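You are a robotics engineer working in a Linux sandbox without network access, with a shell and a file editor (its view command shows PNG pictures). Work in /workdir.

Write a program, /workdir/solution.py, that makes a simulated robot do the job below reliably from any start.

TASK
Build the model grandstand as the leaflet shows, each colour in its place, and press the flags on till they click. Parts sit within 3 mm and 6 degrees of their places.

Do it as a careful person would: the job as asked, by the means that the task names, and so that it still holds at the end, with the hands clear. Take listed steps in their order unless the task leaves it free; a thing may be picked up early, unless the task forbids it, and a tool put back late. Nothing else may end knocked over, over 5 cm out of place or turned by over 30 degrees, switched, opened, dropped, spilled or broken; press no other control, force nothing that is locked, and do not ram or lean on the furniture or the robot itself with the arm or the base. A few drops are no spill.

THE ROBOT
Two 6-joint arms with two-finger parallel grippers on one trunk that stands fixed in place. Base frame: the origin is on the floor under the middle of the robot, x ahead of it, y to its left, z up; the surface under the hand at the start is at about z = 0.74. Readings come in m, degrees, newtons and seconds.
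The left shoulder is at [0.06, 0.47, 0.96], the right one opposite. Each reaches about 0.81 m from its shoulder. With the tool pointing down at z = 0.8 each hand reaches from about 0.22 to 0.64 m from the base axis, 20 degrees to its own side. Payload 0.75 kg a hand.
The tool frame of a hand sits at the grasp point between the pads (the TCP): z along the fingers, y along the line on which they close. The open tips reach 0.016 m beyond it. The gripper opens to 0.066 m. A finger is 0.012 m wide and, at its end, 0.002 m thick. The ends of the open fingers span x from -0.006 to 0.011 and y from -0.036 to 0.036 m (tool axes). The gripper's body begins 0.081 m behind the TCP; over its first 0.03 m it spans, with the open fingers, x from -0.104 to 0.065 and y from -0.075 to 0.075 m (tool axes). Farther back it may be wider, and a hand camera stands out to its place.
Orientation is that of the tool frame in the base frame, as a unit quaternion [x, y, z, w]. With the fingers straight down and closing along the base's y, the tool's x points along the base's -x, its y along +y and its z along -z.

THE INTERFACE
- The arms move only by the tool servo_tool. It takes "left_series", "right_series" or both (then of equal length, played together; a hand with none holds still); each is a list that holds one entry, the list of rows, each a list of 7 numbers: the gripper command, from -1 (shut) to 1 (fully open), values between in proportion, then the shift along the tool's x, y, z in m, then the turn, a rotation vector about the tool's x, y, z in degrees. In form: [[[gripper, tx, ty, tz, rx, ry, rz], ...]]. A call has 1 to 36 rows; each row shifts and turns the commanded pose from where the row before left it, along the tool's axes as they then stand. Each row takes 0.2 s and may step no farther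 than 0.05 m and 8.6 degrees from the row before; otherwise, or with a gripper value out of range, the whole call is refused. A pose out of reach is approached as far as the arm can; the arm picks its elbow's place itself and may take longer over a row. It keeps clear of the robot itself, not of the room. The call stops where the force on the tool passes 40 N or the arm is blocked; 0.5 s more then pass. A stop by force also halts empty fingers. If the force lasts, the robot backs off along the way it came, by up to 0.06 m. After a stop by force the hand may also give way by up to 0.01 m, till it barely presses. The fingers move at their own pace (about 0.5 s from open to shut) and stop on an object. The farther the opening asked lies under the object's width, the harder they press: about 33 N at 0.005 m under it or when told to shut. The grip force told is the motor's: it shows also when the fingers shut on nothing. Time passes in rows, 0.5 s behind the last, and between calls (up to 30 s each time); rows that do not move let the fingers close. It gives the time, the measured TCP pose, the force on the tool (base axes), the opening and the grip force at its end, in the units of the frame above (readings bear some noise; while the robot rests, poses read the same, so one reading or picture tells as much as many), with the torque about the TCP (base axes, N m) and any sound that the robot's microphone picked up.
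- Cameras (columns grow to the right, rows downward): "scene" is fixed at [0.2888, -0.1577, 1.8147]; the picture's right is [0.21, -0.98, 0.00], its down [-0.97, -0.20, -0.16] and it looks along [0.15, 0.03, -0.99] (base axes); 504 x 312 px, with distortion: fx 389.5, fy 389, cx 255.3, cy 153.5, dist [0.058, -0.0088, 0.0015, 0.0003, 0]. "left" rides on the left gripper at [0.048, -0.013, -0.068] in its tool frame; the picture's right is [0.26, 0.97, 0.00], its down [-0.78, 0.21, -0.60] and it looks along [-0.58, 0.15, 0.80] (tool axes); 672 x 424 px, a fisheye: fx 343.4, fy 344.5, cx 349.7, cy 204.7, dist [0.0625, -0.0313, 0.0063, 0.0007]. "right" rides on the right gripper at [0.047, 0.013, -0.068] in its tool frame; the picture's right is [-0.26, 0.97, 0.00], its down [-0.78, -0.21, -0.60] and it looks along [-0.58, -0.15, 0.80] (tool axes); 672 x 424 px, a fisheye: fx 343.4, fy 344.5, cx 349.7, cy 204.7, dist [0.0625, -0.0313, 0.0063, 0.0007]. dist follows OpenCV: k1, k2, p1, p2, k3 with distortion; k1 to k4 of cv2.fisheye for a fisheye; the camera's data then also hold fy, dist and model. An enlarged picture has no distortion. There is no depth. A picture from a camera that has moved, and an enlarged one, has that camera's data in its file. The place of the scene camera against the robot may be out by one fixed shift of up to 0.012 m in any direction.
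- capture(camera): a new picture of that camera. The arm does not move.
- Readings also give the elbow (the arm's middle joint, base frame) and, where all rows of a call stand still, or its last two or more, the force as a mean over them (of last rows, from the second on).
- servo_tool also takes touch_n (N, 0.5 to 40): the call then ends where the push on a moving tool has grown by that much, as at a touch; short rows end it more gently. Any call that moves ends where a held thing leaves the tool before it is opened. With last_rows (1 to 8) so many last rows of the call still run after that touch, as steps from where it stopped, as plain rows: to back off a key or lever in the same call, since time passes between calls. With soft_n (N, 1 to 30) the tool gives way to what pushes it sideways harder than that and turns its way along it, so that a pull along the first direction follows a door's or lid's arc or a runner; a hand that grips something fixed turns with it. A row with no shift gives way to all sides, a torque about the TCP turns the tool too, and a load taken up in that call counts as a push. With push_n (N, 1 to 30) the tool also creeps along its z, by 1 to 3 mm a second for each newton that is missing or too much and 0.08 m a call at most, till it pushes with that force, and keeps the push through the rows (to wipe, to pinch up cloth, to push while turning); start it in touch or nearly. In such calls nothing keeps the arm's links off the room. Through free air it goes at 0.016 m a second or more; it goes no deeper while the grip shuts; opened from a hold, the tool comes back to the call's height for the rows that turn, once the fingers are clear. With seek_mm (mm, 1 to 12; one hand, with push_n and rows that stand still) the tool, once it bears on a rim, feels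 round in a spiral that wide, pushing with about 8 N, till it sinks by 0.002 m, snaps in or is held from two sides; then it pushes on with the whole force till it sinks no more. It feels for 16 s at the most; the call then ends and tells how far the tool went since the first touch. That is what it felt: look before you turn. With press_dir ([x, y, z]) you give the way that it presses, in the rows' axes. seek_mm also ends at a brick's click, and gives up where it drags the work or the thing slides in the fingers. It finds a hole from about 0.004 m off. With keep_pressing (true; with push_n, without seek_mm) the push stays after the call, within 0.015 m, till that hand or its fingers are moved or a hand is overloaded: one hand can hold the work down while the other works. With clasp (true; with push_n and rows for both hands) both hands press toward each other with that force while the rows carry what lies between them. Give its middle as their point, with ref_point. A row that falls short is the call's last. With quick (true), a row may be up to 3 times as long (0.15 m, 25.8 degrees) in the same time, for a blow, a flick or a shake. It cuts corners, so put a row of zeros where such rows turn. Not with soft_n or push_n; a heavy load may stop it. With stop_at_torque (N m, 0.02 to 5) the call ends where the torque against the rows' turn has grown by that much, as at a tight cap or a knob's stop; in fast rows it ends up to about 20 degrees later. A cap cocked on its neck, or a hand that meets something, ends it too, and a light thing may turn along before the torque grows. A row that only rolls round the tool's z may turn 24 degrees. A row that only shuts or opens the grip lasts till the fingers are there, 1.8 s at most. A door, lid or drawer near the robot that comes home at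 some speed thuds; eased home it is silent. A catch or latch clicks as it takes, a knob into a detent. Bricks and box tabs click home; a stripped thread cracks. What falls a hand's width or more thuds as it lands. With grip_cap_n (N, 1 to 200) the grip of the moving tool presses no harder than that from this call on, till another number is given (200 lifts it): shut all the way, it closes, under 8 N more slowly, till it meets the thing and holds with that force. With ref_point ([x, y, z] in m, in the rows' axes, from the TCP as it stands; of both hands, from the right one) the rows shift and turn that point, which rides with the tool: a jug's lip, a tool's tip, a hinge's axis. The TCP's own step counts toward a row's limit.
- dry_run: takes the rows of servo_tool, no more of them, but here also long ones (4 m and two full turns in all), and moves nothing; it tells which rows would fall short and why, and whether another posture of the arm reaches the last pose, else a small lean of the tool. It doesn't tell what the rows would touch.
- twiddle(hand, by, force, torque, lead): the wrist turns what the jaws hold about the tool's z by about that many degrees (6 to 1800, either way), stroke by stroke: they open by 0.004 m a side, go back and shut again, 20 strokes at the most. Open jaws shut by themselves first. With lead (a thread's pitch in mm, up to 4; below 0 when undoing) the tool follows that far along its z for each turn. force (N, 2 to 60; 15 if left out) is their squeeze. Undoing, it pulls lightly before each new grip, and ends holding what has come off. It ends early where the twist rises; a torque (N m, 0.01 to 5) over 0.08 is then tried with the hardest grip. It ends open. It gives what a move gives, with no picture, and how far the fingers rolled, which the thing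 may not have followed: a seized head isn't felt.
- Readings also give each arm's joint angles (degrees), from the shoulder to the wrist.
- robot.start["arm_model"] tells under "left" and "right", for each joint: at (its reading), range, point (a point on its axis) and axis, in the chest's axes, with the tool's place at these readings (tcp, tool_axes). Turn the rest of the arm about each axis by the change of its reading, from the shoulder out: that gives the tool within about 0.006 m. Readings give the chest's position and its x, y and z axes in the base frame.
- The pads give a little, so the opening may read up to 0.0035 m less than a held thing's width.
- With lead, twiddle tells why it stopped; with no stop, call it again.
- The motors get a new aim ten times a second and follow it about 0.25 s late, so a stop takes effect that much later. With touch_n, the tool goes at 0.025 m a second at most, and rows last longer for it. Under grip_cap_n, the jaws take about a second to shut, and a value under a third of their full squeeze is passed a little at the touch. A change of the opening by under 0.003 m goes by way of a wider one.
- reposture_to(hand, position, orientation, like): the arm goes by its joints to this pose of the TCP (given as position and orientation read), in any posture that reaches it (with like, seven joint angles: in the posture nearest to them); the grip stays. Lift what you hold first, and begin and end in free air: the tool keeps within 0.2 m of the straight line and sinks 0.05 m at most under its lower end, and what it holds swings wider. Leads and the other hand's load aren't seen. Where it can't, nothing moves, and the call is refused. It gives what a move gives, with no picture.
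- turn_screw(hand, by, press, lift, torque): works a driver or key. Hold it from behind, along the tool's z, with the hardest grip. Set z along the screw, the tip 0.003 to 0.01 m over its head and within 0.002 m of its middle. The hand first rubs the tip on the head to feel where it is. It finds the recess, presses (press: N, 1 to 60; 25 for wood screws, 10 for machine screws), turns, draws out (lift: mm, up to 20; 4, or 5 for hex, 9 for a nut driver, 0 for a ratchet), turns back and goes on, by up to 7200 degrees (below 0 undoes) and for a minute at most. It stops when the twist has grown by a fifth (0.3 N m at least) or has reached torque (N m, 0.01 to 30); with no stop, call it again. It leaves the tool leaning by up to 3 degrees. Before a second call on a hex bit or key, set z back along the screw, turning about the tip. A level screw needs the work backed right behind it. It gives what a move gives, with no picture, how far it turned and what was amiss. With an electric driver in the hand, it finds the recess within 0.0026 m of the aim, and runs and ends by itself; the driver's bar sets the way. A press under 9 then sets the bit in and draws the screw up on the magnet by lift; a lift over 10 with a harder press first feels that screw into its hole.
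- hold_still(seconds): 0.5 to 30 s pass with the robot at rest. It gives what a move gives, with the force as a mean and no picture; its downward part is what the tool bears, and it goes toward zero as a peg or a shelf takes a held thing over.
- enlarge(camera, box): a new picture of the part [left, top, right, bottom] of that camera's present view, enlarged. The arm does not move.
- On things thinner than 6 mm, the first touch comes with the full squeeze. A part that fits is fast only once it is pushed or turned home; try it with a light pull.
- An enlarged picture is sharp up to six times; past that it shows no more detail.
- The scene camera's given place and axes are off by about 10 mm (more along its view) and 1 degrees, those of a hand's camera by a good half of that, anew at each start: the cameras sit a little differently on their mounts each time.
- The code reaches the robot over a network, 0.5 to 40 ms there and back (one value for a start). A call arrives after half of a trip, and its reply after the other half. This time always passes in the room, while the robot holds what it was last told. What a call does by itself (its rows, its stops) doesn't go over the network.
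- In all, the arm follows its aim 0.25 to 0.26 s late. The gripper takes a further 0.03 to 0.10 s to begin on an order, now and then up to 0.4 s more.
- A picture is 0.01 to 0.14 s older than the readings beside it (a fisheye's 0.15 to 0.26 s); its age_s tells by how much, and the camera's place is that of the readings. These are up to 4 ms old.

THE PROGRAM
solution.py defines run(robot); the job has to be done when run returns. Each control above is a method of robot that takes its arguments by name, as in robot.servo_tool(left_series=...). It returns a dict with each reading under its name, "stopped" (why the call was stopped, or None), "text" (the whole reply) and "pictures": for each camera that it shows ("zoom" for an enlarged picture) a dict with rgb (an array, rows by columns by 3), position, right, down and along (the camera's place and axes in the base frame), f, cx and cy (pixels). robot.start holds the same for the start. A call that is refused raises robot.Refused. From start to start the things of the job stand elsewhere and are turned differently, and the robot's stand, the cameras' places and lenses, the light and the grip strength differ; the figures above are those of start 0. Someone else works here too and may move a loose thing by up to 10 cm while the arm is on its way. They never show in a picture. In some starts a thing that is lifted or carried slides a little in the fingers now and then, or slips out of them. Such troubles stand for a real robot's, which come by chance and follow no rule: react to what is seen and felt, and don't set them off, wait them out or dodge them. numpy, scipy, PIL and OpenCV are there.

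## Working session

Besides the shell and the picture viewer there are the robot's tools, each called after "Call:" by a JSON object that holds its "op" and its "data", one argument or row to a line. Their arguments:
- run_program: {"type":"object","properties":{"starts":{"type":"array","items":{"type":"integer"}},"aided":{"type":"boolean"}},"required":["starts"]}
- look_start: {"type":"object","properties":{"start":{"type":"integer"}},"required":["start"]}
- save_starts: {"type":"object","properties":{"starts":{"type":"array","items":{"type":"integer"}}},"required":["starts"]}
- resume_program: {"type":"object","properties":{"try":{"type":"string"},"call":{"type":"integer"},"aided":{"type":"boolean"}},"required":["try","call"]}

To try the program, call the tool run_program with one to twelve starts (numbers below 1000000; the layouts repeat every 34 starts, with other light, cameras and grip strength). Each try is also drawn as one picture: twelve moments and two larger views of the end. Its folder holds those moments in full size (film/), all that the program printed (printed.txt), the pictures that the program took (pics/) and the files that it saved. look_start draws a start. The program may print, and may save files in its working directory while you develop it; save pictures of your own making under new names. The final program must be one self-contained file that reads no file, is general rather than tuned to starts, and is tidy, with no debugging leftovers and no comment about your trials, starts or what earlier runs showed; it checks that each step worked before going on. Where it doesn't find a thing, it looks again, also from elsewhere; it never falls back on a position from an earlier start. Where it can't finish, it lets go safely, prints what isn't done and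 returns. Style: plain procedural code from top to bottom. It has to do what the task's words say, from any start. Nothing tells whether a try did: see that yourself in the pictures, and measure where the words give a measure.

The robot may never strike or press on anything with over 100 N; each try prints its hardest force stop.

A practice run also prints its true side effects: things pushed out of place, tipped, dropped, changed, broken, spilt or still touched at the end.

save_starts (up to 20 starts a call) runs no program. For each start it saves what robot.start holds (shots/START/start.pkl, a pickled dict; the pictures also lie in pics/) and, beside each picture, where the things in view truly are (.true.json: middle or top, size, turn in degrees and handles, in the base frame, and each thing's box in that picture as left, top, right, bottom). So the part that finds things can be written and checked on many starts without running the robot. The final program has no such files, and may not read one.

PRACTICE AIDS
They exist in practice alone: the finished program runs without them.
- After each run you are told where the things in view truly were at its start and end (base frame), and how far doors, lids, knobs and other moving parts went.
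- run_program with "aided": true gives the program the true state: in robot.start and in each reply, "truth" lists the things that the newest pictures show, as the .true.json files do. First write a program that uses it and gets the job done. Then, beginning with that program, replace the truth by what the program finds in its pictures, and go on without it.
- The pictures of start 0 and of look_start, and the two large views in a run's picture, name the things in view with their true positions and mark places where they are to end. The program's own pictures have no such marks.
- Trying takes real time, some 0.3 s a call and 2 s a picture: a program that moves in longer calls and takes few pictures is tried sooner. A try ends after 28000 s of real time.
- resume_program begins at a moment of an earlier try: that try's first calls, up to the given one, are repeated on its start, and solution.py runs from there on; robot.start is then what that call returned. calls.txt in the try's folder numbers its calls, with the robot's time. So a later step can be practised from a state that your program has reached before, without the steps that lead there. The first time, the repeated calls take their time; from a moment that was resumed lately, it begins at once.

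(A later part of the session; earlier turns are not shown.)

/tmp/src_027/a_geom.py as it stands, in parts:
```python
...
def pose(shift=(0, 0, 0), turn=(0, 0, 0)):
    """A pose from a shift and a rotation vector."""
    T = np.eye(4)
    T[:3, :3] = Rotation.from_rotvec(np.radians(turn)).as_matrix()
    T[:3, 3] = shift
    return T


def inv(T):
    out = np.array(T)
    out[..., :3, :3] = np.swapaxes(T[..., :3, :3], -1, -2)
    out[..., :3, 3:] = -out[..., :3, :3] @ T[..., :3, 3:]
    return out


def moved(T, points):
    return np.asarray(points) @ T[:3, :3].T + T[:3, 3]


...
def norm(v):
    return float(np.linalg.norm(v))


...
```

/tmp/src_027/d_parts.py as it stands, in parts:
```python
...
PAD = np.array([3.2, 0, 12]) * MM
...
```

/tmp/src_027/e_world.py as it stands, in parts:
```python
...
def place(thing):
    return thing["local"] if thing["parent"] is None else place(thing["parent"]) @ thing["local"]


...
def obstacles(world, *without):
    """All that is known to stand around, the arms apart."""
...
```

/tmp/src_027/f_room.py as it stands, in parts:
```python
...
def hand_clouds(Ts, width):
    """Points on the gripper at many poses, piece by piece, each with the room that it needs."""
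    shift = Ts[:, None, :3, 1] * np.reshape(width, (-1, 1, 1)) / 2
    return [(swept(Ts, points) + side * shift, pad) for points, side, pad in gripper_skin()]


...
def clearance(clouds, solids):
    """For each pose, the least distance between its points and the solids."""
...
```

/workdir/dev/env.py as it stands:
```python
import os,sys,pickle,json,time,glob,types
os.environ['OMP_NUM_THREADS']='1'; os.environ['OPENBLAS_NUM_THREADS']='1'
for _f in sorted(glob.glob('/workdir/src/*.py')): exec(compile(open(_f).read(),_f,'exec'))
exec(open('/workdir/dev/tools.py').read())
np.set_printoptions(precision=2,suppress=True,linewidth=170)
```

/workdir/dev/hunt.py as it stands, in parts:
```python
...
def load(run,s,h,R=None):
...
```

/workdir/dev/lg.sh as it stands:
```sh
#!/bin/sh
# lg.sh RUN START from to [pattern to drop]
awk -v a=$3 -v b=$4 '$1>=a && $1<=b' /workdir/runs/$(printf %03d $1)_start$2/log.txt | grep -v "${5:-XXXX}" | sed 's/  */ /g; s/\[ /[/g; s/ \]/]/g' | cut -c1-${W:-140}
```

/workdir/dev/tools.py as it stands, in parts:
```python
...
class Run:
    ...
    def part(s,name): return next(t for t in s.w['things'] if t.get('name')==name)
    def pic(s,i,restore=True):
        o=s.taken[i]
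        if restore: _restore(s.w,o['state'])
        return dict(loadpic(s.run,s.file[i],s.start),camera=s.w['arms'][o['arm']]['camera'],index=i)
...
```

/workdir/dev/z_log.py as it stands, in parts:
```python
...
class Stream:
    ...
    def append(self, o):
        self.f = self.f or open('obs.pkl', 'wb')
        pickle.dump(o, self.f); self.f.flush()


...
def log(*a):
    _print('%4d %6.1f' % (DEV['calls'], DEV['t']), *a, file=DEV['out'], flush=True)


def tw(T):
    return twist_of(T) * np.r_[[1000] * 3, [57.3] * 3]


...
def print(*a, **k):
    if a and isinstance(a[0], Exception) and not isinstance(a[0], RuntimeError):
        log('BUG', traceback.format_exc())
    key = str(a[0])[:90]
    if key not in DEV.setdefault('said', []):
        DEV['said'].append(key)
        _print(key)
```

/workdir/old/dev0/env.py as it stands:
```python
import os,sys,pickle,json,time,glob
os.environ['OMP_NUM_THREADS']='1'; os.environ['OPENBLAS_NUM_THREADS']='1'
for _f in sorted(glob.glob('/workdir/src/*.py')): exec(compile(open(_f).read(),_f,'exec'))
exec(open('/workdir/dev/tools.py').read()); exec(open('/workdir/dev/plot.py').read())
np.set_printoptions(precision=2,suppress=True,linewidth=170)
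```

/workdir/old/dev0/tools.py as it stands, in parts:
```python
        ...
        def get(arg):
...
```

View /tmp/m.png

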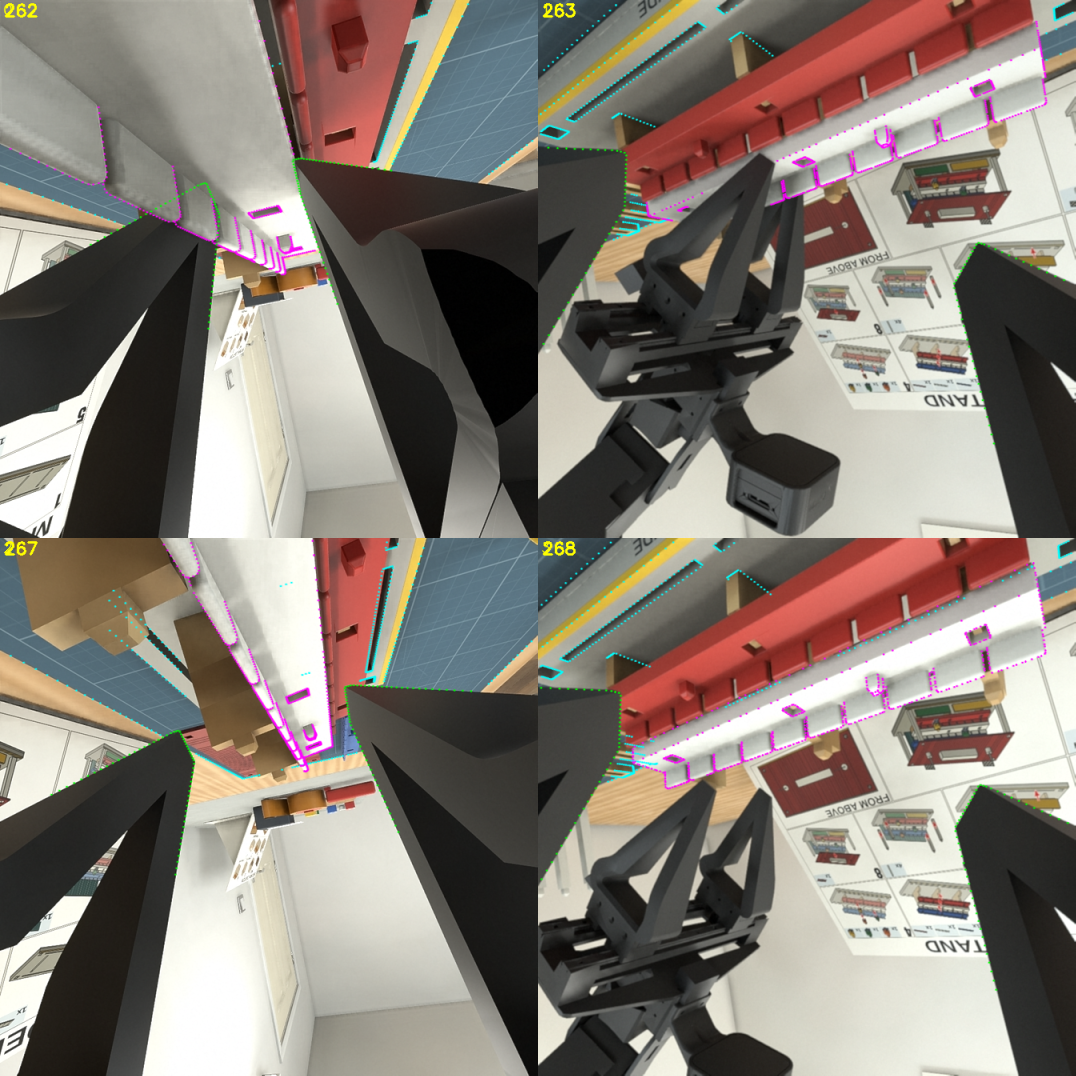

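```bash
cd /workdir && cat > /tmp/t1.py <<'EOF'
exec(open('/workdir/dev/env.py').read())
R=Run(27,34)
for m in R.moves:
    if 257<m[0]<268: print(m[0],m[1],m[2],np.array(m[3])*1000,m[4],m[5]*1000)
D=pickle.load(open('/workdir/runs/027_start34/drives.pkl','rb'))
for d in D:
    if 260<d['call']<268: print(d['call'],'q0',d['q0'],'\n  path',d['path'][[0,-1]],'\n  cmd',d['cmd'],'q',d['q'],'\n lag',d['lag'].T)
R.pic(263); w=R.w; a=w['arms'][1]; p=R.part('white row')
for wd in (0.023,0.03,0.036,0.044):
    for s in obstacles(w,p):
        c=clearance(hand_clouds(place(a['hand'])[None],wd),[s])[0]
        if c<0.006: print(wd,np.round(moved(inv(place(w['plate'])),s['middle'])*1000),'%.1f'%(c*1000))
print(tw(inv(place(w['plate']))@place(a['hand'])@pose(PAD)))
EOF
python /tmp/t1.py
```

```text
258 right 4 [516.1 -95.2 812.7] [-10.8, -5.3, 5.1] 23.0
261 right 5 [516.7 -94.8 812.3] [-9.6, -7.0, 7.4] 23.0
264 right 3 [516.5 -93.7 812.8] [8.6, 4.0, -0.3] 23.0
265 right 1 [519.4 -96.2 814.4] [7.1, 3.2, -2.1] 43.7
266 right 10 [ 518.1 -128.7  845.1] [9.9, 6.3, -5.6] 44.0
261 q0 [ 27.49  47.11  75.97  55.15  47.96 -99.15] 
  path [[ 27.5   47.27  75.94  55.16  47.84 -99.16]
 [ 27.53  47.6   75.86  55.19  47.61 -99.17]] 
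  cmd [ 27.69  47.7   74.56  55.17  47.73 -99.13] q [ 27.47  47.23  75.92  55.46  47.84 -99.55] 
 lag [[ 0.05  0.23 -0.52 -0.01  0.26  0.03]
 [ 0.11  0.89  0.36  0.25  0.15  0.09]]
264 q0 [ 27.47  47.23  75.92  55.46  47.84 -99.55] 
  path [[ 27.48  47.22  75.93  55.47  47.83 -99.56]
 [ 27.48  47.22  75.93  55.47  47.83 -99.56]] 
  cmd [ 27.52  46.44  74.98  55.45  48.1  -99.52] q [  27.53   47.18   76.11   56.09   47.63 -100.08] 
 lag [[ 0.05  0.23 -0.52 -0.01  0.26  0.03]
 [ 0.11  0.89  0.36  0.25  0.15  0.09]]
266 q0 [ 27.18  47.07  76.02  56.07  47.66 -99.98] 
  path [[  26.81   46.28   76.74   55.97   47.9  -100.17]
 [  23.97   41.32   80.52   54.73   50.55 -100.6 ]] 
  cmd [  23.88   39.75   79.85   54.43   51.05 -100.58] q [  23.88   41.14   80.92   55.02   50.59 -101.34] 
 lag [[ 0.05  0.23 -0.52 -0.01  0.26  0.03]
 [ 0.11  0.89  0.36  0.25  0.15  0.09]]
0.023 [26. -0. 19.] 4.5
0.023 [ 26. -80.  53.] 4.8
0.023 [-15.  -0.  30.] 0.7
0.03 [26. -0. 19.] 4.5
0.03 [ 26. -80.  53.] 4.9
0.03 [-15.  -0.  30.] -0.2
0.036 [26. -0. 19.] 4.5
0.036 [ 26. -80.  53.] 4.9
0.036 [-15.  -0.  30.] 0.2
0.044 [26. -0. 19.] 4.4
0.044 [ 26. -80.  53.] 4.9
0.044 [-15.  -0.  30.] 4.2
[   0.36  -14.23   41.54 -100.84  100.36   42.11]
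```

```bash
cd /workdir && cat > dev/t_release.py <<'EOF'
exec(open('/workdir/dev/env.py').read())
import re
for d in sorted(glob.glob('/workdir/runs/%03d_start*'%int(sys.argv[1]))):
    moves=pickle.load(open(d+'/data.pkl','rb'))[1]; steps=[]; fing={}
    for l in open(d+'/log.txt'):
        t=l.split()
        if len(t)>2 and t[2]=='STEP': steps.append((int(t[0]),' '.join(t[3:])))
        if len(t)>6 and t[2]=='fingers' and t[5]=='->': fing[int(t[0])]=(float(t[4]),float(t[6]))
    last={}; shut={}; out=[]
    for m in moves:
        if m[0] in fing and m[2]==1 and m[1] in last:
            j=(np.array(m[3])-last[m[1]])*1000; kind='shut' if fing[m[0]][0]==0 else 'open' if shut.get(m[1]) else None
            shut[m[1]]=fing[m[0]][0]==0
            if kind and norm(j)>(1.3 if kind=='open' else 2): out.append('%d %s %s %s'%(m[0],[s for i,s in steps if i<m[0]][-1],kind,j.round(1)))
        last[m[1]]=np.array(m[3])
    print(d[-7:],'; '.join(out))
EOF
python dev/t_release.py 27
```

```text
start34 115 left frame open [0.3 1.3 0.1]; 265 white row open [ 2.9 -2.5  1.6]; 364 blue row open [-1.  -0.4 -1. ]; 461 orange figure open [0.4 0.1 1.8]; 598 back left post open [ 0.9 -0.8 -2.2]; 732 back right post open [ 0.9 -2.1 -0.4]; 827 left flag open [1.3 1.3 0.4]
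start35 202 white row open [ 0.2  0.3 -3.8]
start37 249 back left post shut [-0.9  0.1  2.1]
start38 604 back left post open [ 0.8 -1.6 -1.7]; 650 front left post open [ 1.4 -1.   0.4]; 692 back right post open [ 1.7 -3.1 -1.1]; 778 roof open [-0.2  0.6 -4. ]
start40 340 yellow figure open [1.5 0.4 0.5]; 380 green figure open [0.6 1.5 2.6]; 503 wall open [-1.6  0.7  1.4]; 630 back left post open [ 0.5 -2.   0.2]
start41 157 middle frame open [0.  0.2 1.5]; 340 yellow figure open [-1.  -0.6 -2.1]; 421 orange figure open [-0.2 -1.  -1. ]
start42 143 middle frame open [ 0.5  1.8 -0.1]; 267 blue row open [5.8 3.6 2.5]; 449 wall open [ 0.7 -2.   0.8]; 511 yellow board open [0.6 0.4 1.1]; 656 front left post open [ 3.6 -1.9  0. ]; 717 back right post open [ 5.7 -9.4 -1.8]; 770 front right post open [-2.   2.7  0.2]; 838 left flag open [1.1 1.  1.5]
start45 280 blue row open [ 1.4 -0.3  0.3]; 303 yellow figure open [2.2 0.  0.5]; 318 yellow figure shut [-0.5  0.2 -2.2]; 388 yellow figure open [1.1 0.2 0.8]; 618 front left post shut [-2.8 -2.1  0. ]; 786 left flag shut [-2.2  0.8 -1.1]
start47 231 red row open [-0.7  1.2 -2.1]; 702 front left post open [-0.4  0.6 -1.4]
start49 274 blue row open [ 0.5 -0.2 -1.7]; 363 orange figure open [ 1.3 -0.5  0.2]; 378 orange figure shut [1.  0.7 2.9]; 594 front left post open [ 1.2 -0.7 -0.4]; 687 front right post open [-1.6 -1.2 -0.2]; 798 right flag open [-0.3 -1.  -1.2]
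```

```bash
cd /workdir && W=190 dev/lg.sh 27 42 672 722 'base plate\| kit ' | head -120;  W=190 dev/lg.sh 27 42 250 270 'base plate\| kit \|frame' | head -120
```

```text
 672 1026.6 drive r 1 free miss [-0.47 -0.21 -0.08] 0.20 F [2.3 0.8 -0.6] w 29.6
 673 1027.5 fingers r 0.0 -> 9.0
 674 1029.6 drive r 6 CONTACT miss [-1.76 -0.34 0.48] 0.25 F [3.7 0.5 -4.6] w 9.0
 675 1029.6 fit 675 R back right post score 0.76 n 182 strain 0.5 d [0.15 0.69 -0.1 0.36 -0.09 0.68] sd [0.15 0.07 0.34 0.06 0.2 0.52]
 675 1029.6 PLAN back right post right 0.5 pad [-0.6 -0.06 98.7] w 10.0 tilt 15 az 0 build 
 676 1035.8 drive r 25 free miss [-0.18 -0.63 1.18] 0.23 F [-12.9 -8. -2.1] w 9.0
 677 1042.4 drive l 27 free miss [-5.28 -2.19 2.45] 1.67 F [-0.5 2.8 2.8] w 65.9
 677 1042.4 fingers l 66.0 -> 65.9
 679 1042.4 fit 678 R back right post score 0.75 n 181 strain 0.1 d [0.01 0.01 -0.01 0.02 0.01 0.17] sd [0.14 0.07 0.29 0.06 0.17 0.46]
 679 1042.4 fit 679 L back right post score 0.96 n 68 strain 1.1 d [0.06 -0.27 -0.41 -0. 0.03 -0.15] sd [0.05 0.54 0.23 0.16 0.1 0.32]
 680 1045.3 drive r 8 free miss [2.23 1. 3.46] 0.56 F [1. 0.9 3.6] w 9.0
 681 1048.0 drive r 9 free miss [0.66 0.16 0.12] 0.23 F [-12.6 -7.2 -0.2] w 9.0
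 683 1048.0 fit 682 R back right post score 0.75 n 181 strain 0.1 d [-0.02 -0. 0.02 -0.01 -0.01 0.08] sd [0.08 0.05 0.14 0.04 0.08 0.26]
 683 1048.0 fit 683 L back right post score 0.92 n 88 strain 0.3 d [0.08 0.02 -0.16 -0.06 -0.02 0.] sd [0.05 0.24 0.16 0.14 0.05 0.26]
 683 1048.0 off back right post [0.66 -0.79 15.58 -0. -0.07 0.3]
 684 1051.1 drive r 7 CONTACT miss [1.7 1.05 4.27] 0.64 F [-6. -3.7 5.9] w 9.0
 686 1051.1 fit 685 R back right post score 0.76 n 181 strain 0.1 d [-0.18 0.18 0.07 0.1 0.06 0.15] sd [0.11 0.06 0.25 0.05 0.14 0.45]
 686 1051.1 fit 686 L back right post score 0.92 n 88 strain 0.7 d [0.14 0. -0.22 -0.03 0.05 0.01] sd [0.06 0.22 0.15 0.16 0.05 0.42]
 686 1051.1 off back right post [1.67 -2.37 11.8 -0.36 -0.24 0.34]
 687 1054.4 drive r 7 CONTACT miss [0.52 0.44 0.59] 0.30 F [2.4 2.5 3.1] w 9.0
 689 1054.4 fit 688 R back right post score 0.72 n 181 strain 1.0 d [1.21 -0.43 0.14 -0.25 -0.68 0.71] sd [0.13 0.07 0.27 0.06 0.15 0.5]
 689 1054.4 fit 689 L back right post score 0.87 n 71 strain 8.7 d [0.19 0.02 -0.7 -0.02 0.46 0.43] sd [0.07 0.23 0.47 0.26 0.06 0.48]
 689 1054.4 off back right post [-0.19 0.63 9.59 0.38 -0.18 1.15]
 690 1058.3 drive r 10 CONTACT miss [0.64 0.84 0.73] 0.39 F [1.7 0.6 3.4] w 9.0
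 692 1058.3 fit 691 R back right post score 0.71 n 178 strain 0.6 d [0.46 -0. 0.13 -0.02 -0.34 0.64] sd [0.13 0.07 0.27 0.06 0.16 0.52]
 692 1058.3 fit 692 L back right post score 0.84 n 71 strain 2.5 d [0.27 -0.04 -0.75 -0.2 0.2 0.25] sd [0.07 0.23 0.44 0.26 0.06 0.49]
 692 1058.3 off back right post [0.41 0.25 8.23 0.2 -0.27 0.68]
 693 1061.4 drive r 6 CONTACT miss [1.98 3.18 5.1] 0.96 F [7.1 3.3 9.7] w 9.0
 695 1061.4 fit 694 R back right post score 0.63 n 158 strain 8.5 d [-3.39 3.16 0.56 1.81 1.78 1.12] sd [0.93 0.25 0.25 0.14 0.5 0.78]
 695 1061.4 fit 695 L back right post score 0.84 n 65 strain 2.3 d [-0.94 0.45 0.04 0.12 0.73 -0.79] sd [0.07 0.46 0.87 0.3 0.07 0.34]
 695 1061.4 off back right post [0.16 0.62 3.43 1.29 1.85 0.4]
 696 1064.5 drive r 7 CONTACT miss [-0.06 3.86 7.26] 0.62 F [9.6 6.5 3.2] w 9.0
 698 1064.5 fit 697 R back right post score 0.65 n 158 strain 5.0 d [-3.56 0.88 0.5 0.49 1.9 0.61] sd [0.95 0.26 0.24 0.14 0.51 0.77]
 698 1064.5 fit 698 L back right post score 0.86 n 64 strain 5.8 d [-1.24 0.25 -0.88 0.03 1.07 -0.29] sd [0.07 0.25 0.66 0.3 0.07 0.31]
 698 1064.5 off back right post [0.05 0.01 2.22 0.22 2.41 0.47]
 699 1067.9 drive r 8 CONTACT miss [-0.61 4.4 8.83] 0.90 F [8.4 5.5 1.7] w 9.0
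 701 1067.9 fit 700 R back right post score 0.66 n 160 strain 6.0 d [-3.93 0.11 0.56 0.03 2.11 0.71] sd [0.94 0.26 0.21 0.14 0.5 0.75]
 701 1067.9 fit 701 L back right post score 0.87 n 65 strain 6.8 d [-0.85 0.07 -1.43 -0.18 1.01 -0.07] sd [0.07 0.25 0.67 0.3 0.07 0.3]
 701 1067.9 off back right post [0.13 0.2 2.82 -0.15 2.4 0.53]
 702 1071.4 drive r 8 CONTACT miss [1.18 7.45 11.69] 1.58 F [4.9 2.6 14.1] w 9.4
 704 1071.4 fit 703 R back right post score 0.57 n 161 strain 4.8 d [-0.31 -1.24 1.03 -0.59 0.28 -0.27] sd [1.01 0.27 0.22 0.15 0.57 0.74]
 704 1071.4 fit 704 L back right post score 0.39 n 59 strain 7.0 d [1.08 -0.22 -1.5 -0.16 0.65 -0.28] sd [0.12 0.38 0.26 0.29 0.1 0.6]
 704 1071.4 fit 703 R back right post score 0.78 n 164 strain 1.0 d [-12.16 2.61 1.93 1.19 5.85 -1.69] sd [1.05 0.24 0.17 0.13 0.56 0.68]
 704 1071.4 fit 704 L back right post score 0.90 n 63 strain 4.2 d [1.92 0.04 -0.3 -0.22 0.07 -0.25] sd [0.08 0.53 1.03 0.34 0.08 0.33]
 704 1071.4 fit 704 L back right post score 0.90 n 64 strain 0.6 d [-9.61 -2.54 0.82 -1.28 5.76 1.67] sd [0.24 6.01 4.16 2.56 0.12 1.39]
 704 1071.4 fit 703 R back right post score 0.55 n 174 strain 1.2 d [0.04 4.54 -0.03 2.66 0.11 0.58] sd [0.45 0.15 0.16 0.07 0.13 0.37]
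 704 1071.4 off back right post [-0.32 0.53 2.89 0.34 4.51 -2.19]
 705 1076.5 drive r 15 CONTACT miss [0.54 9.42 13.7] 1.59 F [0.8 1. 15.9] w 9.4
 707 1076.5 fit 706 R back right post score 0.54 n 149 strain 4.3 d [-1.01 -1.15 0.89 -0.59 0.75 -0.41] sd [1.08 0.24 0.15 0.14 0.64 0.73]
 707 1076.5 fit 707 L back right post score 0.36 n 51 strain 0.2 d [0.45 -0. -0.02 -0.01 0. -0.] sd [0.14 0.71 1.29 0.39 0.12 0.65]
 707 1076.5 fit 706 R back right post score 0.75 n 126 strain 0.9 d [-12.85 2.13 1.99 1.08 7.08 -1.05] sd [1.36 0.28 0.17 0.13 0.61 1.]
 707 1076.5 fit 707 L back right post score 0.90 n 61 strain 0.7 d [0.66 0.09 -0.01 -0.08 0.07 -0.17] sd [0.1 0.69 1.24 0.38 0.08 0.39]
 707 1076.5 fit 707 L back right post score 0.89 n 66 strain 0.9 d [-11.48 -2.64 0.95 -1.12 6.98 2.91] sd [0.23 6. 0.69 2.6 0.12 1.38]
 707 1076.5 fit 706 R back right post score 0.58 n 162 strain 3.4 d [1.27 4.1 0.46 2.4 0.14 0.28] sd [0.51 0.16 0.1 0.08 0.14 0.39]
 707 1076.5 off back right post [-0.53 0.5 2.25 0.18 5.92 -1.75]
 708 1078.7 drive r 1 CONTACT miss [0.02 0.09 0.21] 0.42 F [4.5 1.7 0.2] w 9.4
 709 1079.8 drive r 1 free miss [-2.36 5.08 2.33] 0.18 F [7.4 4.4 -2.8] w 9.0
 710 1080.9 drive r 1 free miss [-2.45 4.78 2.04] 0.20 F [-0.5 1.8 5.1] w 9.0
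 711 1082.1 drive r 1 free miss [-2.65 4.57 1.93] 0.23 F [-8.7 -2.2 4.2] w 9.0
 712 1083.2 drive r 1 free miss [-2.44 3.87 1.93] 0.35 F [-11.1 -2.3 5.9] w 9.0
 713 1084.3 drive r 1 free miss [-2.33 3.47 1.94] 0.45 F [-9.9 -2. 3.5] w 9.0
 714 1085.4 drive r 1 free miss [-1.3 2.85 1.89] 0.76 F [-1. 0.8 2.] w 9.0
 715 1086.5 drive r 1 free miss [-1.32 3.27 1.8] 0.58 F [-0.1 2.3 2.7] w 9.0
 716 1087.7 drive r 1 free miss [-1.35 3.39 2.11] 0.63 F [-0.3 1.4 2.4] w 9.0
 717 1088.6 fingers r 30.0 -> 30.0
 718 1090.9 drive r 7 free miss [5.08 -7.12 -2.39] 0.81 F [10.6 5.4 -4.2] w 30.0
 720 1090.9 fit 719 R back right post score 0.74 n 163 strain 26.4 d [2.26 5.94 3.04 1.78 0.85 -0.72] sd [1.33 0.16 0.32 0.09 0.66 0.65]
 720 1090.9 fit 720 L back right post score 0.81 n 114 strain 27.0 d [7.43 -1.04 -1.15 -0.26 -2.36 1.1] sd [0.09 0.41 0.17 0.28 0.05 0.49]
 720 1090.9 fit 719 R back right post score 0.78 n 164 strain 6.8 d [5.72 5.65 3.12 1.64 -0.84 -0.03] sd [2.11 0.23 0.4 0.11 0.9 0.89]
 720 1090.9 fit 720 L back right post score 0.80 n 105 strain 2.9 d [3.84 -0.59 -0.7 0.01 -0.81 0.89] sd [0.09 0.4 0.16 0.28 0.06 0.56]
 720 1090.9 fit 720 L back right post score 0.83 n 127 strain 7.9 d [9.33 1.64 -0.95 0.35 -1.68 0.18] sd [0.11 2.73 0.28 0.83 0.06 0.79]
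 720 1090.9 fit 719 R back right post score 0.80 n 164 strain 9.4 d [-0.58 3.78 3.58 1.21 0.31 0.35] sd [0.71 0.11 0.26 0.06 0.14 0.36]
 720 1090.9 off back right post [-0.21 -2.37 -1.69 -0.04 0.42 -0.45]
 721 1095.5 drive l 10 free miss [-5.06 0.4 -4.49] 1.17 F [6.9 -14.6 -1.8] w 65.9
 721 1095.5 fingers l 66.0 -> 65.9
 722 1100.0 drive r 17 free miss [3.4 -8.73 1.8] 0.75 F [-15.8 -6.1 -2.9] w 30.0
 250 377.2 fit 250 L blue row score 0.70 n 471 strain 0.8 d [-0.09 -0.02 0.32 0.16 0.59 0.51] sd [0.08 0.07 0.2 0.2 0.3 0.05]
 250 377.2 PLAN blue row left 3.9 pad [0.12 14.55 8.61] w 24.0 tilt 29 az -88 build 
 251 381.8 drive l 17 free miss [-0.47 0.24 0.16] 0.41 F [-13.5 11.6 0.2] w 23.0
 252 387.1 drive r 20 free miss [2.93 -2.52 -2.38] 0.73 F [-4. -6.5 3.4] w 65.9
 252 387.1 fingers r 66.0 -> 65.9
 254 387.1 fit 253 L blue row score 0.69 n 471 strain 0.0 d [-0.03 0. -0.02 -0.07 0.03 -0.04] sd [0.07 0.07 0.18 0.16 0.26 0.05]
 254 387.1 fit 254 R blue row score 0.74 n 500 strain 1.3 d [0.22 0.49 -0.25 0.11 0.01 -0.07] sd [0.24 0.09 0.11 0.07 0.27 0.14]
 255 389.1 drive l 2 free miss [-1.36 0.82 -2.31] 0.18 F [16.3 -14.3 -3.8] w 23.0
 256 391.0 drive l 5 free miss [-1.87 0.02 1.46] 0.20 F [-7.9 6.8 1.6] w 23.0
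 258 391.0 fit 257 L blue row score 0.69 n 462 strain 0.1 d [0.01 0.01 0. -0.02 -0.04 -0.] sd [0.06 0.05 0.12 0.1 0.18 0.04]
 258 391.0 fit 258 R blue row score 0.80 n 500 strain 1.7 d [-0.11 -0.01 0.32 -0. -0.06 -0.07] sd [0.18 0.07 0.08 0.06 0.21 0.11]
 258 391.0 off blue row [-1.52 -0.21 12.21 -0.04 0.01 0.15]
 259 392.8 drive l 3 free miss [-0.5 0.01 -0.1] 0.16 F [-13.3 11.4 1.] w 23.0
 260 395.0 drive l 6 CONTACT miss [-0.22 2.48 -1.58] 0.53 F [-9.4 7.9 1.9] w 23.0
 262 395.0 fit 261 L blue row score 0.72 n 474 strain 0.1 d [-0.02 0. 0.13 -0.16 -0.02 -0.01] sd [0.08 0.07 0.19 0.17 0.28 0.05]
 262 395.0 fit 262 R blue row score 0.76 n 500 strain 1.4 d [0.07 -0.15 -0.09 0.18 -0.08 -0.09] sd [0.19 0.07 0.09 0.06 0.26 0.11]
 262 395.0 off blue row [-0.92 2.65 0.57 0.38 0.2 -0.03]
 263 396.6 drive l 2 CONTACT miss [-0.05 -0.62 1.77] 0.30 F [-8.8 7.5 3.4] w 23.0
 265 396.6 fit 264 L blue row score 0.65 n 476 strain 0.2 d [-0.07 0.02 0.17 -0.18 0.31 0.05] sd [0.08 0.07 0.22 0.19 0.3 0.05]
 265 396.6 fit 265 R blue row score 0.79 n 500 strain 1.2 d [0.11 -0.15 -0.17 0.18 -0.11 -0.07] sd [0.18 0.07 0.09 0.06 0.27 0.11]
 265 396.6 off blue row [0.05 -0.49 0.13 0.06 -0.01 -0.04]
 266 398.1 drive l 1 CONTACT miss [0.1 -0.11 0.11] 0.20 F [10.5 -8.9 -0.3] w 23.0
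 267 399.0 fingers l 44.0 -> 44.1
 268 401.1 drive l 6 free miss [0.4 0.52 -1.78] 0.12 F [14.7 -13. -3.7] w 44.1
 270 401.1 fit 269 L blue row score 0.43 n 487 strain 27.0 d [-5.26 -1.12 1.02 2.6 -0.72 -0.76] sd [0.16 0.14 0.36 0.42 0.49 0.1]
 270 401.1 fit 270 R blue row score 0.25 n 500 strain 0.6 d [0.06 -0.22 -0.23 0.16 0.08 -0.06] sd [0.26 0.13 0.18 0.11 0.46 0.12]
 270 401.1 fit 269 L blue row score 0.76 n 482 strain 5.9 d [-6.24 -3.62 -2.8 0.44 0.58 -0.5] sd [0.09 0.08 0.27 0.32 0.29 0.06]
 270 401.1 fit 270 R blue row score 0.75 n 500 strain 0.4 d [-0.02 -0.12 0.11 -0.06 -0.14 -0.03] sd [0.18 0.07 0.09 0.06 0.27 0.1]
 270 401.1 fit 270 R blue row score 0.75 n 500 strain 5.8 d [-6.2 -3.71 -2.7 0.44 -0.06 -0.36] sd [0.3 0.09 0.13 0.09 0.41 0.2]
 270 401.1 fit 269 L blue row score 0.76 n 483 strain 1.3 d [-0.02 0.04 -0.09 -0.05 0.44 -0.14] sd [0.07 0.07 0.15 0.13 0.25 0.05]
 270 401.1 off blue row [0.06 -0.91 0.11 -0.03 0.12 -0.03]
 270 401.1 STEP yellow figure
 270 401.1 PLAN yellow figure right 2.0 pad [0.5 0. 16.6] w 15.0 tilt 15 az 85 build 
```

```bash
cd /workdir && cat > dev/t_ins.py <<'EOF'
import glob,sys,re,numpy as np
least=int(sys.argv[1]); tot={}
for run in sys.argv[2:]:
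  for d in sorted(glob.glob('/workdir/runs/%03d_start*'%int(run))):
    seq=[]; name=None; last=None
    def flush():
        global seq
        n=sum(s[0]=='C' for s in seq)
        if n: tot.setdefault(name.split()[-1],[]).append(n)
        if n>=least: print(d[-11:],start,name,' '.join('%s%.1f(%.1f/%.0f)'%(k,v[2],np.hypot(*v[:2]),np.linalg.norm(v[3:])) for k,v in seq))
        seq=[]
    for l in open(d+'/log.txt'):
        t=l.split()
        if len(t)<4: continue
        if t[2]=='STEP': 
            if name: flush()
            name=' '.join(t[3:]); start=t[0]
        if t[2]=='drive': last='C' if 'CONTACT' in l else 'f' if last!='r' else 'r'
        if t[2]=='fingers' and seq: last='r'
        if t[2]=='off' and name in l and last:
            seq.append((last,np.array(l.split('[')[1].strip(' ]\n').split(),float)))
            last=None
    if name: flush()
print({k:(len(v),np.bincount(v).tolist()) for k,v in tot.items()})
EOF
python dev/t_ins.py 5 27 26 | cut -c1-260
```

```text
027_start34 601 back left post f15.8(0.6/0) C11.0(0.9/1) C4.5(0.5/0) C1.1(0.4/0) C1.5(0.4/1) C2.0(0.4/1) r1.2(0.4/1)
027_start35 430 back left post f15.9(1.0/0) C14.1(0.6/4) C13.7(1.2/1) C13.6(1.4/0) C13.6(1.3/1) f17.1(1.8/4) C13.9(4.0/1) C14.0(0.4/1) C14.3(1.1/2) C14.4(0.6/1)
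027_start40 417 wall f15.7(3.1/0) C10.0(4.5/2) C10.2(1.0/2) C10.1(2.1/2) C9.6(2.2/2) f14.0(9.9/1) C11.5(1.5/1) C11.5(2.2/1) C11.3(1.2/2) C7.4(1.8/3)
027_start40 506 yellow board f15.9(3.7/0) C11.8(1.5/1) C11.8(3.3/0) C11.8(2.6/1) C5.9(0.6/0) C-0.2(0.9/0) r0.0(0.4/0)
027_start41 626 back right post f17.4(1.1/0) C9.5(0.3/0) C9.0(0.5/0) C2.1(0.2/0) C2.1(0.3/1) C1.4(0.5/1) C1.5(0.6/3) r0.2(0.4/1)
027_start41 771 left flag f13.6(6.1/13) C8.3(3.6/11) C9.8(5.4/12) C4.3(0.5/6) C1.6(0.5/1) C0.2(0.5/0) r0.3(0.1/11) r0.4(0.1/1)
027_start42 452 yellow board f20.3(2.6/0) C11.3(1.1/1) C9.7(0.4/1) C11.6(1.5/1) C11.5(1.6/0) f18.6(2.6/1) C11.4(1.1/0) C10.5(0.1/1) C11.7(1.8/0) C9.1(0.5/1) C1.9(0.4/0) C0.1(0.4/0) r0.0(1.3/3)
027_start42 664 back right post f15.6(1.0/0) C11.8(2.9/1) C9.6(0.7/1) C8.2(0.5/1) C3.4(0.6/2) C2.2(0.1/2) C2.8(0.2/2) C2.9(0.6/5) C2.2(0.7/6) r-1.7(2.4/1) r0.1(0.7/0)
027_start45 642 back right post f18.3(2.4/1) C9.5(0.6/1) C8.1(0.4/1) C0.8(0.3/0) C0.9(0.7/1) C2.3(1.8/1) r-0.1(2.2/1)
027_start47 496 yellow board f12.7(2.4/1) C10.4(1.6/2) C7.3(2.6/6) C7.3(3.3/6) C8.3(3.2/5) f14.7(3.8/1) C8.7(0.6/0) C0.1(0.6/0) r0.2(0.3/0)
027_start47 606 back left post f14.9(2.0/0) C14.7(1.9/1) C14.3(1.7/1) C14.0(1.0/1) C5.9(0.7/3) C1.2(2.5/2) C1.6(2.4/1) C1.5(3.0/1) r0.5(0.5/2)
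027_start47 1015 wall f22.8(8.6/1) C12.7(3.3/0) C12.3(2.5/1) C7.0(0.8/1) C2.7(0.3/1) C-0.6(0.3/0) r-0.5(0.4/0) r-0.0(0.2/0)
027_start47 1065 roof f13.1(0.9/0) C9.4(6.1/1) C7.0(2.0/3) C9.1(1.7/0) C8.5(1.1/1) f12.1(1.5/1) C2.7(1.5/1) C-0.2(0.3/0) r-0.1(1.1/0)
027_start49 597 back right post f15.3(3.8/1) C11.4(0.6/1) C6.1(0.3/0) C4.7(0.4/1) C4.7(0.3/1) C4.2(2.1/4) C4.2(2.0/4) C3.8(2.1/6) f15.2(4.2/5) C12.3(2.2/1) C8.6(0.9/0) C0.4(0.5/0) r-0.0(0.2/0)
/026_start1 330 right frame f18.0(2.4/0) C17.7(2.9/1) C17.6(3.7/1) C17.4(4.4/1) C17.5(4.0/1) f17.8(2.4/1) C17.7(3.0/0) C17.5(3.5/2) C17.3(2.9/1) C17.3(2.8/1)
/026_start1 382 right frame f17.8(1.1/0) C17.4(3.1/1) C17.3(3.7/1) C17.1(3.9/2) C17.1(3.7/1) f17.7(1.1/1) C17.3(2.1/1) C17.1(3.5/1) C17.1(4.1/2) C17.1(2.4/1)
/026_start1 470 wall f17.6(0.8/0) C15.7(3.0/1) C11.0(8.4/6) C9.7(5.7/6) C9.9(4.4/6) f17.3(1.9/0) C13.0(2.3/4) C9.6(4.6/6) C9.4(5.9/6) C9.0(4.9/6)
/026_start1 520 wall f18.1(3.6/0) C10.1(5.5/5) C13.1(2.8/3) C12.8(6.2/1) C12.8(3.8/1) f17.4(3.0/1) C7.8(0.4/1) C0.2(0.5/0) r-0.1(0.4/0)
/026_start1 786 front left post f17.2(1.3/0) C11.9(0.7/0) C11.7(1.0/1) C11.5(0.3/0) C11.5(0.5/2) f15.6(0.7/0) C11.0(2.2/0) C13.5(1.3/2) C10.5(0.5/1) C10.3(0.6/1)
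/026_start1 814 front left post f15.5(0.7/0) C10.4(1.7/0) C10.3(0.5/1) C10.3(0.6/1) C7.6(0.3/1) C7.7(0.5/2) C6.9(0.3/4) C7.5(0.4/7) C6.7(0.5/9) C6.0(0.6/9) f16.8(1.4/2) C10.4(2.1/1) C10.5(0.8/1) C10.7(1.9/0) C10.6(0.1/0)
/026_start1 921 back right post f17.9(2.3/0) C17.9(2.6/0) C17.9(2.4/1) C18.0(2.9/1) C18.0(3.5/1) f18.1(3.0/1) C17.9(2.4/1) C17.9(3.3/1) C17.9(4.1/2) C17.9(3.6/2)
/026_start1 976 back right post f18.6(1.1/0) C18.6(2.5/1) C18.5(3.4/1) C18.4(4.3/1) C18.4(4.5/2) f18.6(1.3/1) C18.4(2.5/1) C18.3(3.2/1) C18.2(3.6/1) C18.2(4.1/2)
/026_start1 1016 back right post f17.7(2.0/2) C18.3(1.6/2) C18.1(2.8/1) C18.1(3.8/1) C18.1(4.5/1) f18.1(1.1/0) C17.9(1.9/1) C17.9(2.9/1) C17.9(3.8/1) C17.9(4.4/1)
/026_start1 1104 back right post f17.0(2.9/0) C16.6(3.9/0) C16.8(4.5/1) C16.7(2.3/1) C16.2(1.8/0) f16.9(2.5/1) C16.8(1.5/2) C16.8(2.7/1) C17.0(2.4/3) C17.7(4.1/1)
/026_start1 1161 back right post f17.9(0.6/0) C17.8(2.6/2) C17.7(3.8/1) C17.7(4.5/1) C17.7(4.9/2) f17.8(0.7/1) C17.6(2.4/1) C17.6(3.8/2) C17.5(3.7/2) C17.6(2.9/1)
/026_start1 1201 back right post f17.6(1.9/1) C17.6(2.9/2) C17.6(3.6/2) C17.8(3.8/1) C17.8(4.8/1) f18.1(1.4/1) C17.7(2.7/2) C17.7(4.0/1) C17.8(4.8/1) C17.9(5.1/2)
/026_start1 1268 back right post f17.9(0.7/1) C18.2(1.2/2) C18.4(3.0/1) C18.1(4.1/1) C17.9(5.1/1) f18.0(0.9/1) C18.2(2.3/2) C18.1(3.8/1) C18.1(4.6/1) C18.0(5.1/2)
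/026_start1 1412 back right post f18.6(2.9/1) C4.0(4.4/4) C4.5(6.7/2) C3.6(5.7/3) C3.0(4.8/2) C2.3(5.7/1) C2.6(6.6/1)
026_start10 572 green board f17.1(1.8/0) C12.2(1.6/0) C12.3(1.4/0) C12.3(1.3/0) C9.9(0.7/2) f16.2(1.6/1) C10.1(2.1/3) C7.6(0.7/2) C0.1(0.3/0) r0.1(0.2/0)
026_start10 729 back right post f16.8(0.9/0) C10.1(0.5/0) C6.8(0.5/0) C2.5(0.3/1) C2.6(0.3/1) C2.6(0.2/1) r0.1(0.2/0)
026_start11 546 yellow board f15.6(1.7/0) C8.4(1.8/4) C8.6(2.2/3) C4.9(0.7/2) C0.5(0.8/1) C-0.2(0.6/1) r-0.0(0.4/1)
026_start12 934 left flag f16.9(3.5/1) C9.1(2.8/0) C7.8(0.9/0) C3.5(0.3/0) C1.4(0.4/0) C0.1(0.6/0) r0.4(0.0/0)
026_start15 581 back left post f16.8(0.0/0) C10.3(0.5/1) C10.1(0.5/0) C10.4(0.1/0) C10.3(0.5/1) f17.3(2.5/1) C7.7(0.6/0) C0.0(0.6/0) r0.0(0.6/1)
026_start15 666 back right post f14.5(2.2/1) C10.5(0.6/0) C7.4(0.2/0) C1.8(0.9/1) C3.1(0.3/1) C0.3(0.5/0) r0.2(0.2/0)
026_start15 800 front right post f17.5(2.8/1) C10.7(0.6/1) C10.6(1.4/1) C10.5(1.1/1) C10.9(1.2/0) f16.3(0.4/0) C11.1(0.6/0) C11.4(0.8/1) C11.4(0.4/1) C11.8(0.3/1)
026_start15 849 front right post f15.3(0.9/0) C11.7(0.8/0) C11.3(1.0/0) C11.6(1.1/1) C11.8(0.8/1) f13.4(1.2/0) C11.7(1.1/1) C11.2(1.3/0) C11.5(0.8/1) C11.7(0.9/0)
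026_start16 446 wall f17.0(1.9/0) C11.5(1.6/0) C8.6(0.5/1) C6.4(5.6/1) C1.7(1.0/2) C-0.4(0.3/1) r-0.3(0.4/0)
026_start17 638 back right post f15.9(2.1/0) C9.4(0.7/0) C10.2(4.0/1) C4.6(0.4/4) C4.3(0.6/4) C4.1(0.7/6) C4.3(1.0/6) f12.2(6.0/3) C6.8(0.5/1) C-0.4(0.9/0) r-0.4(0.9/1)
026_start19 755 back right post f16.8(0.9/1) C12.1(2.0/1) C9.6(0.3/1) C7.0(0.7/1) C3.6(1.2/2) C4.1(1.6/1) C4.0(1.8/4) C8.1(4.4/5) C3.4(2.2/7) f13.1(4.8/6) C12.1(3.1/1) C12.2(1.2/1) C12.0(2.1/1) C5.1(1.1/1) C0.1(0.8/1) r-1.2(0.5/1)
/026_start2 716 roof f12.4(0.6/0) C7.7(1.0/1) C7.5(0.3/2) C7.9(1.6/1) C7.7(1.3/2) f11.8(0.6/1) C3.6(1.7/0) C0.3(0.9/0) r0.3(1.0/0)
{'frame': (80, [0, 0, 52, 24, 2, 0, 0, 0, 2]), 'row': (63, [0, 0, 54, 7, 2]), 'figure': (62, [0, 0, 54, 4, 4]), 'wall': (26, [0, 0, 9, 9, 3, 2, 1, 0, 2]), 'board': (44, [0, 0, 21, 14, 4, 2, 1, 1, 0, 0, 1]), 'post': (106, [0, 0, 53, 20, 9, 4, 3, 1, 13, 0, 1, 0,
```

```bash
cd /workdir && W=190 dev/lg.sh 27 35 438 500 'base plate\| kit ' | head -90
```

```text
 438 680.9 HUNT back left post True [44.74 -345.09 -17.11 0.02 0.03 89.92]
 438 680.9 PLAN back left post right 1.7 pad [0. 0. 104.] w 10.0 tilt 45 az -89 build 
 439 687.5 fingers r 30.0 -> 29.8
 441 698.4 drive r 46 free miss [-1.3 2.2 -0.08] 0.49 F [1.9 2.2 4.4] w 29.8
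 442 698.4 fit 442 R back left post score 0.52 n 122 strain 0.8 d [-0.85 0.39 -0.86 0.31 0.57 -0.51] sd [1.69 0.36 0.44 0.2 0.91 0.8]
 442 698.4 fit 442 R back left post score 0.53 n 122 strain 0.2 d [-1.73 0.59 -0.93 0.4 0.93 -0.61] sd [3.09 0.47 0.56 0.24 1.43 1.12]
 443 700.0 drive r 2 free miss [0.28 0.37 0.02] 0.40 F [-8.9 -2.7 2.3] w 29.8
 444 701.9 drive r 5 free miss [-0.51 -0.43 -0.26] 0.23 F [1.3 1.6 3.7] w 29.8
 445 701.9 fit 445 R back left post score 0.69 n 128 strain 1.9 d [0.44 -0.47 -0.17 -0.21 -0.29 0.58] sd [1.02 0.22 0.1 0.11 0.5 0.6]
 446 703.2 drive r 1 free miss [0.75 0.37 -0.78] 0.39 F [5.8 2.6 -0.7] w 29.8
 447 704.4 drive r 1 free miss [0.68 0.27 -0.28] 0.21 F [3.1 1.7 -1.3] w 29.8
 448 705.3 fingers r 0.0 -> 8.7
 449 707.4 drive r 6 CONTACT miss [-0.9 -1.09 -1.11] 0.21 F [-0.5 0.1 -6.1] w 8.7
 450 707.4 fit 450 R back left post score 0.69 n 91 strain 8.2 d [-5.29 2.17 -0.28 0.84 2.01 -2.41] sd [1.54 0.23 0.13 0.12 0.74 0.87]
 450 707.4 PLAN back left post right 1.0 pad [1.9 -0.46 104.14] w 10.0 tilt 45 az -89 build 
 452 723.0 drive r 62 free miss [-0.41 -2.62 -1.15] 0.47 F [2.9 2.2 3.8] w 8.7
 453 728.1 drive l 19 free miss [1.69 1.76 0.79] 0.57 F [-11.3 5.3 2.7] w 66.0
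 453 728.1 fingers l 66.0 -> 66.0
 455 728.1 fit 454 R back left post score 0.75 n 81 strain 0.7 d [0.36 -0.21 0.07 -0.13 -0.16 -0.7] sd [1.54 0.2 0.11 0.1 0.66 0.83]
 455 728.1 fit 455 L back left post score 0.70 n 62 strain 4.0 d [1.79 -1.58 2.6 -0. -0.57 -0.49] sd [0.85 0.1 0.44 0.11 0.59 0.73]
 456 729.8 drive r 2 free miss [-0.95 0.12 -0.9] 0.32 F [-13. -11.2 1.7] w 8.7
 457 732.0 drive r 6 free miss [1.04 0.06 -0.13] 0.23 F [-10.7 -8.3 0.3] w 8.7
 459 732.0 fit 458 R back left post score 0.79 n 75 strain 0.1 d [0.18 -0.05 0. -0.01 -0.07 -0.2] sd [1.19 0.14 0.08 0.07 0.5 0.66]
 459 732.0 fit 459 L back left post score 0.62 n 77 strain 3.0 d [0.69 -0.24 0.66 -0.16 -0.22 -0.17] sd [0.62 0.09 0.37 0.09 0.5 0.63]
 459 732.0 off back left post [0.59 0.86 15.89 -0.02 -0.19 -0.35]
 460 734.6 drive r 7 CONTACT miss [0.56 1.07 6.59] 0.93 F [-7.9 -6.1 6.3] w 8.7
 462 734.6 fit 461 R back left post score 0.79 n 74 strain 1.1 d [1.63 -0.56 0.14 -0.35 -0.97 -0.16] sd [1.75 0.2 0.1 0.11 0.78 0.84]
 462 734.6 fit 462 L back left post score 0.81 n 91 strain 13.1 d [1.35 -0.19 0.15 -0.45 -1.34 -2.51] sd [0.76 0.06 0.48 0.07 0.57 0.42]
 462 734.6 off back left post [0.56 0.06 14.11 -0.6 -1.59 -3.31]
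 463 740.2 drive r 19 CONTACT miss [-1.2 0.75 7.42] 0.46 F [3.7 2. 7.9] w 8.7
 465 740.2 fit 464 R back left post score 0.83 n 79 strain 0.4 d [1.17 0.27 0.04 0.18 -0.63 0.23] sd [1.57 0.13 0.08 0.07 0.7 0.67]
 465 740.2 fit 465 L back left post score 0.69 n 75 strain 0.1 d [0.27 0.04 -0.09 0. 0.02 0.13] sd [0.55 0.08 0.33 0.07 0.56 0.63]
 465 740.2 off back left post [-0.69 -1.02 13.67 0.31 -0.19 0.36]
 466 742.9 drive r 7 CONTACT miss [-0.74 1.39 7.41] 0.97 F [5. 4.1 8.] w 8.7
 468 742.9 fit 467 R back left post score 0.82 n 78 strain 0.4 d [1.19 -0.03 0.08 -0.03 -0.65 0.21] sd [1.5 0.19 0.09 0.11 0.77 0.7]
 468 742.9 fit 468 L back left post score 0.69 n 77 strain 0.5 d [0.94 -0.03 0.04 -0.05 -0.29 0.2] sd [0.62 0.06 0.37 0.07 0.63 0.58]
 468 742.9 off back left post [-1.04 -0.87 13.61 -0.42 -0.09 -0.05]
 469 745.6 drive r 7 CONTACT miss [-1.35 1.06 7.93] 0.80 F [1.2 0.4 8.2] w 8.7
 471 745.6 fit 470 R back left post score 0.80 n 69 strain 0.3 d [0.9 0.13 0.01 0.07 -0.51 -0.26] sd [1.81 0.13 0.09 0.08 1. 0.64]
 471 745.6 fit 471 L back left post score 0.68 n 77 strain 0.3 d [-0.06 0.07 -0.06 -0.06 -0.02 0.11] sd [0.59 0.08 0.34 0.07 0.71 0.61]
 471 745.6 off back left post [-1.11 -0.74 13.57 -0.29 0.18 -0.43]
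 472 747.7 drive r 4 CONTACT miss [-2.44 -1.79 -4.37] 0.81 F [3.9 4.1 -6.1] w 8.7
 473 748.8 drive r 1 free miss [-0.58 -1.61 -0.47] 0.24 F [2.9 2. 3.7] w 8.7
 474 750.9 drive r 6 free miss [-2.53 -0.98 1.13] 0.18 F [-7. -6.3 2.7] w 8.7
 476 750.9 fit 475 R back left post score 0.75 n 67 strain 0.1 d [0.19 0.32 0.06 0.17 -0.11 -0.07] sd [1.98 0.14 0.1 0.08 1.09 0.74]
 476 750.9 fit 476 L back left post score 0.67 n 83 strain 24.7 d [-1.02 0.34 0.6 -0.01 0.09 3.5] sd [0.59 0.06 0.33 0.09 0.78 0.46]
 476 750.9 off back left post [0.41 -1.73 17.1 0.24 -0.14 3.56]
 477 755.0 drive r 14 free miss [-1.29 -0.88 -0.61] 0.62 F [14.2 10.5 -3.2] w 8.7
 478 757.4 drive r 7 CONTACT miss [-0.13 0.6 5.86] 0.80 F [0.6 0.4 7.] w 8.7
 480 757.4 fit 479 R back left post score 0.82 n 60 strain 0.6 d [0.62 0.28 0.04 0.15 -0.49 -0.59] sd [2. 0.19 0.11 0.11 1.12 0.76]
 480 757.4 fit 480 L back left post score 0.86 n 76 strain 4.4 d [-2.33 -0.39 0.4 -0.08 0.04 -0.06] sd [0.66 0.09 0.38 0.07 0.84 0.71]
 480 757.4 off back left post [-4.02 -0.09 13.87 0.17 0.38 -0.83]
 481 760.3 drive r 8 CONTACT miss [-0.21 1.32 7.28] 0.60 F [6.9 3.3 7.3] w 8.7
 483 760.3 fit 482 R back left post score 0.86 n 62 strain 0.4 d [0.68 -0.23 0.17 -0.1 -0.46 -0.34] sd [2.04 0.19 0.1 0.1 1.12 0.83]
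 483 760.3 fit 483 L back left post score 0.83 n 76 strain 2.3 d [-0.04 0.06 0.2 -0.14 -0.62 0.23] sd [0.65 0.09 0.38 0.07 0.84 0.76]
 483 760.3 off back left post [0.11 -0.38 14.04 -0.15 -0.54 -0.42]
 484 763.1 drive r 8 CONTACT miss [-0.62 0.35 7.88] 0.79 F [-1. -0.6 9.] w 8.7
 486 763.1 fit 485 R back left post score 0.85 n 62 strain 0.2 d [0.73 -0.59 0.03 -0.32 -0.44 0.03] sd [2.03 0.2 0.12 0.1 1.1 0.88]
 486 763.1 fit 486 L back left post score 0.91 n 88 strain 5.9 d [-0.39 0. 0.56 -0.01 -0.13 2.02] sd [0.62 0.05 0.35 0.07 0.85 0.34]
 486 763.1 off back left post [0.64 -0.94 14.32 -0.36 0. 1.63]
 487 766.8 drive r 12 CONTACT miss [-0.12 0.9 8.57] 1.09 F [0.7 -0.2 9.2] w 8.7
 489 766.8 fit 488 R back left post score 0.84 n 64 strain 0.2 d [0.28 -0.47 0.1 -0.27 -0.24 -0.14] sd [1.86 0.23 0.11 0.13 1.06 0.7]
 489 766.8 fit 489 L back left post score 0.90 n 76 strain 1.4 d [1.09 -0.35 0.12 0.02 -0.1 -0.09] sd [0.66 0.08 0.37 0.06 0.74 0.65]
 489 766.8 off back left post [0.35 -0.51 14.38 -0.52 0.48 -0.9]
 490 769.5 drive r 4 CONTACT miss [-2.37 -2.35 -6.7] 0.64 F [0. -0.5 -6.6] w 8.7
 490 769.5 TROUBLE the back left post doesn't go in
 491 770.4 STEP back left post
 491 770.4 PLAN back left post right 1.3 pad [6.41 -1.33 102.98] w 10.0 tilt 49 az 91 build 
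 492 775.2 drive l 19 free miss [-0.39 -0.12 -1.14] 0.78 F [6.7 -2. 2.2] w 66.0
 495 794.9 drive r 81 free miss [-1.5 -3.15 -3.11] 0.51 F [1.6 3.1 3.3] w 8.7
 496 800.3 drive l 21 free miss [1.56 -0.33 1.09] 0.46 F [-10.7 4. 3.5] w 66.0
 496 800.3 fingers l 66.0 -> 66.0
 498 800.3 fit 497 R back left post score 0.83 n 76 strain 1.0 d [0.1 1.44 -0.35 0.79 -0.05 -0.42] sd [1.55 0.24 0.15 0.13 0.84 0.83]
 498 800.3 fit 498 L back left post score 0.66 n 195 strain 13.1 d [3.9 -0.59 -1.46 0.13 1.14 1.21] sd [0.16 0.46 0.15 0.42 0.15 0.52]
 499 802.1 drive r 3 free miss [-1.56 -2.49 -2.78] 0.67 F [-8. -16.8 0.3] w 8.7
 500 804.3 drive r 6 free miss [-1.64 -1.16 -1.35] 0.51 F [-7.7 -15.3 2.1] w 8.7
```

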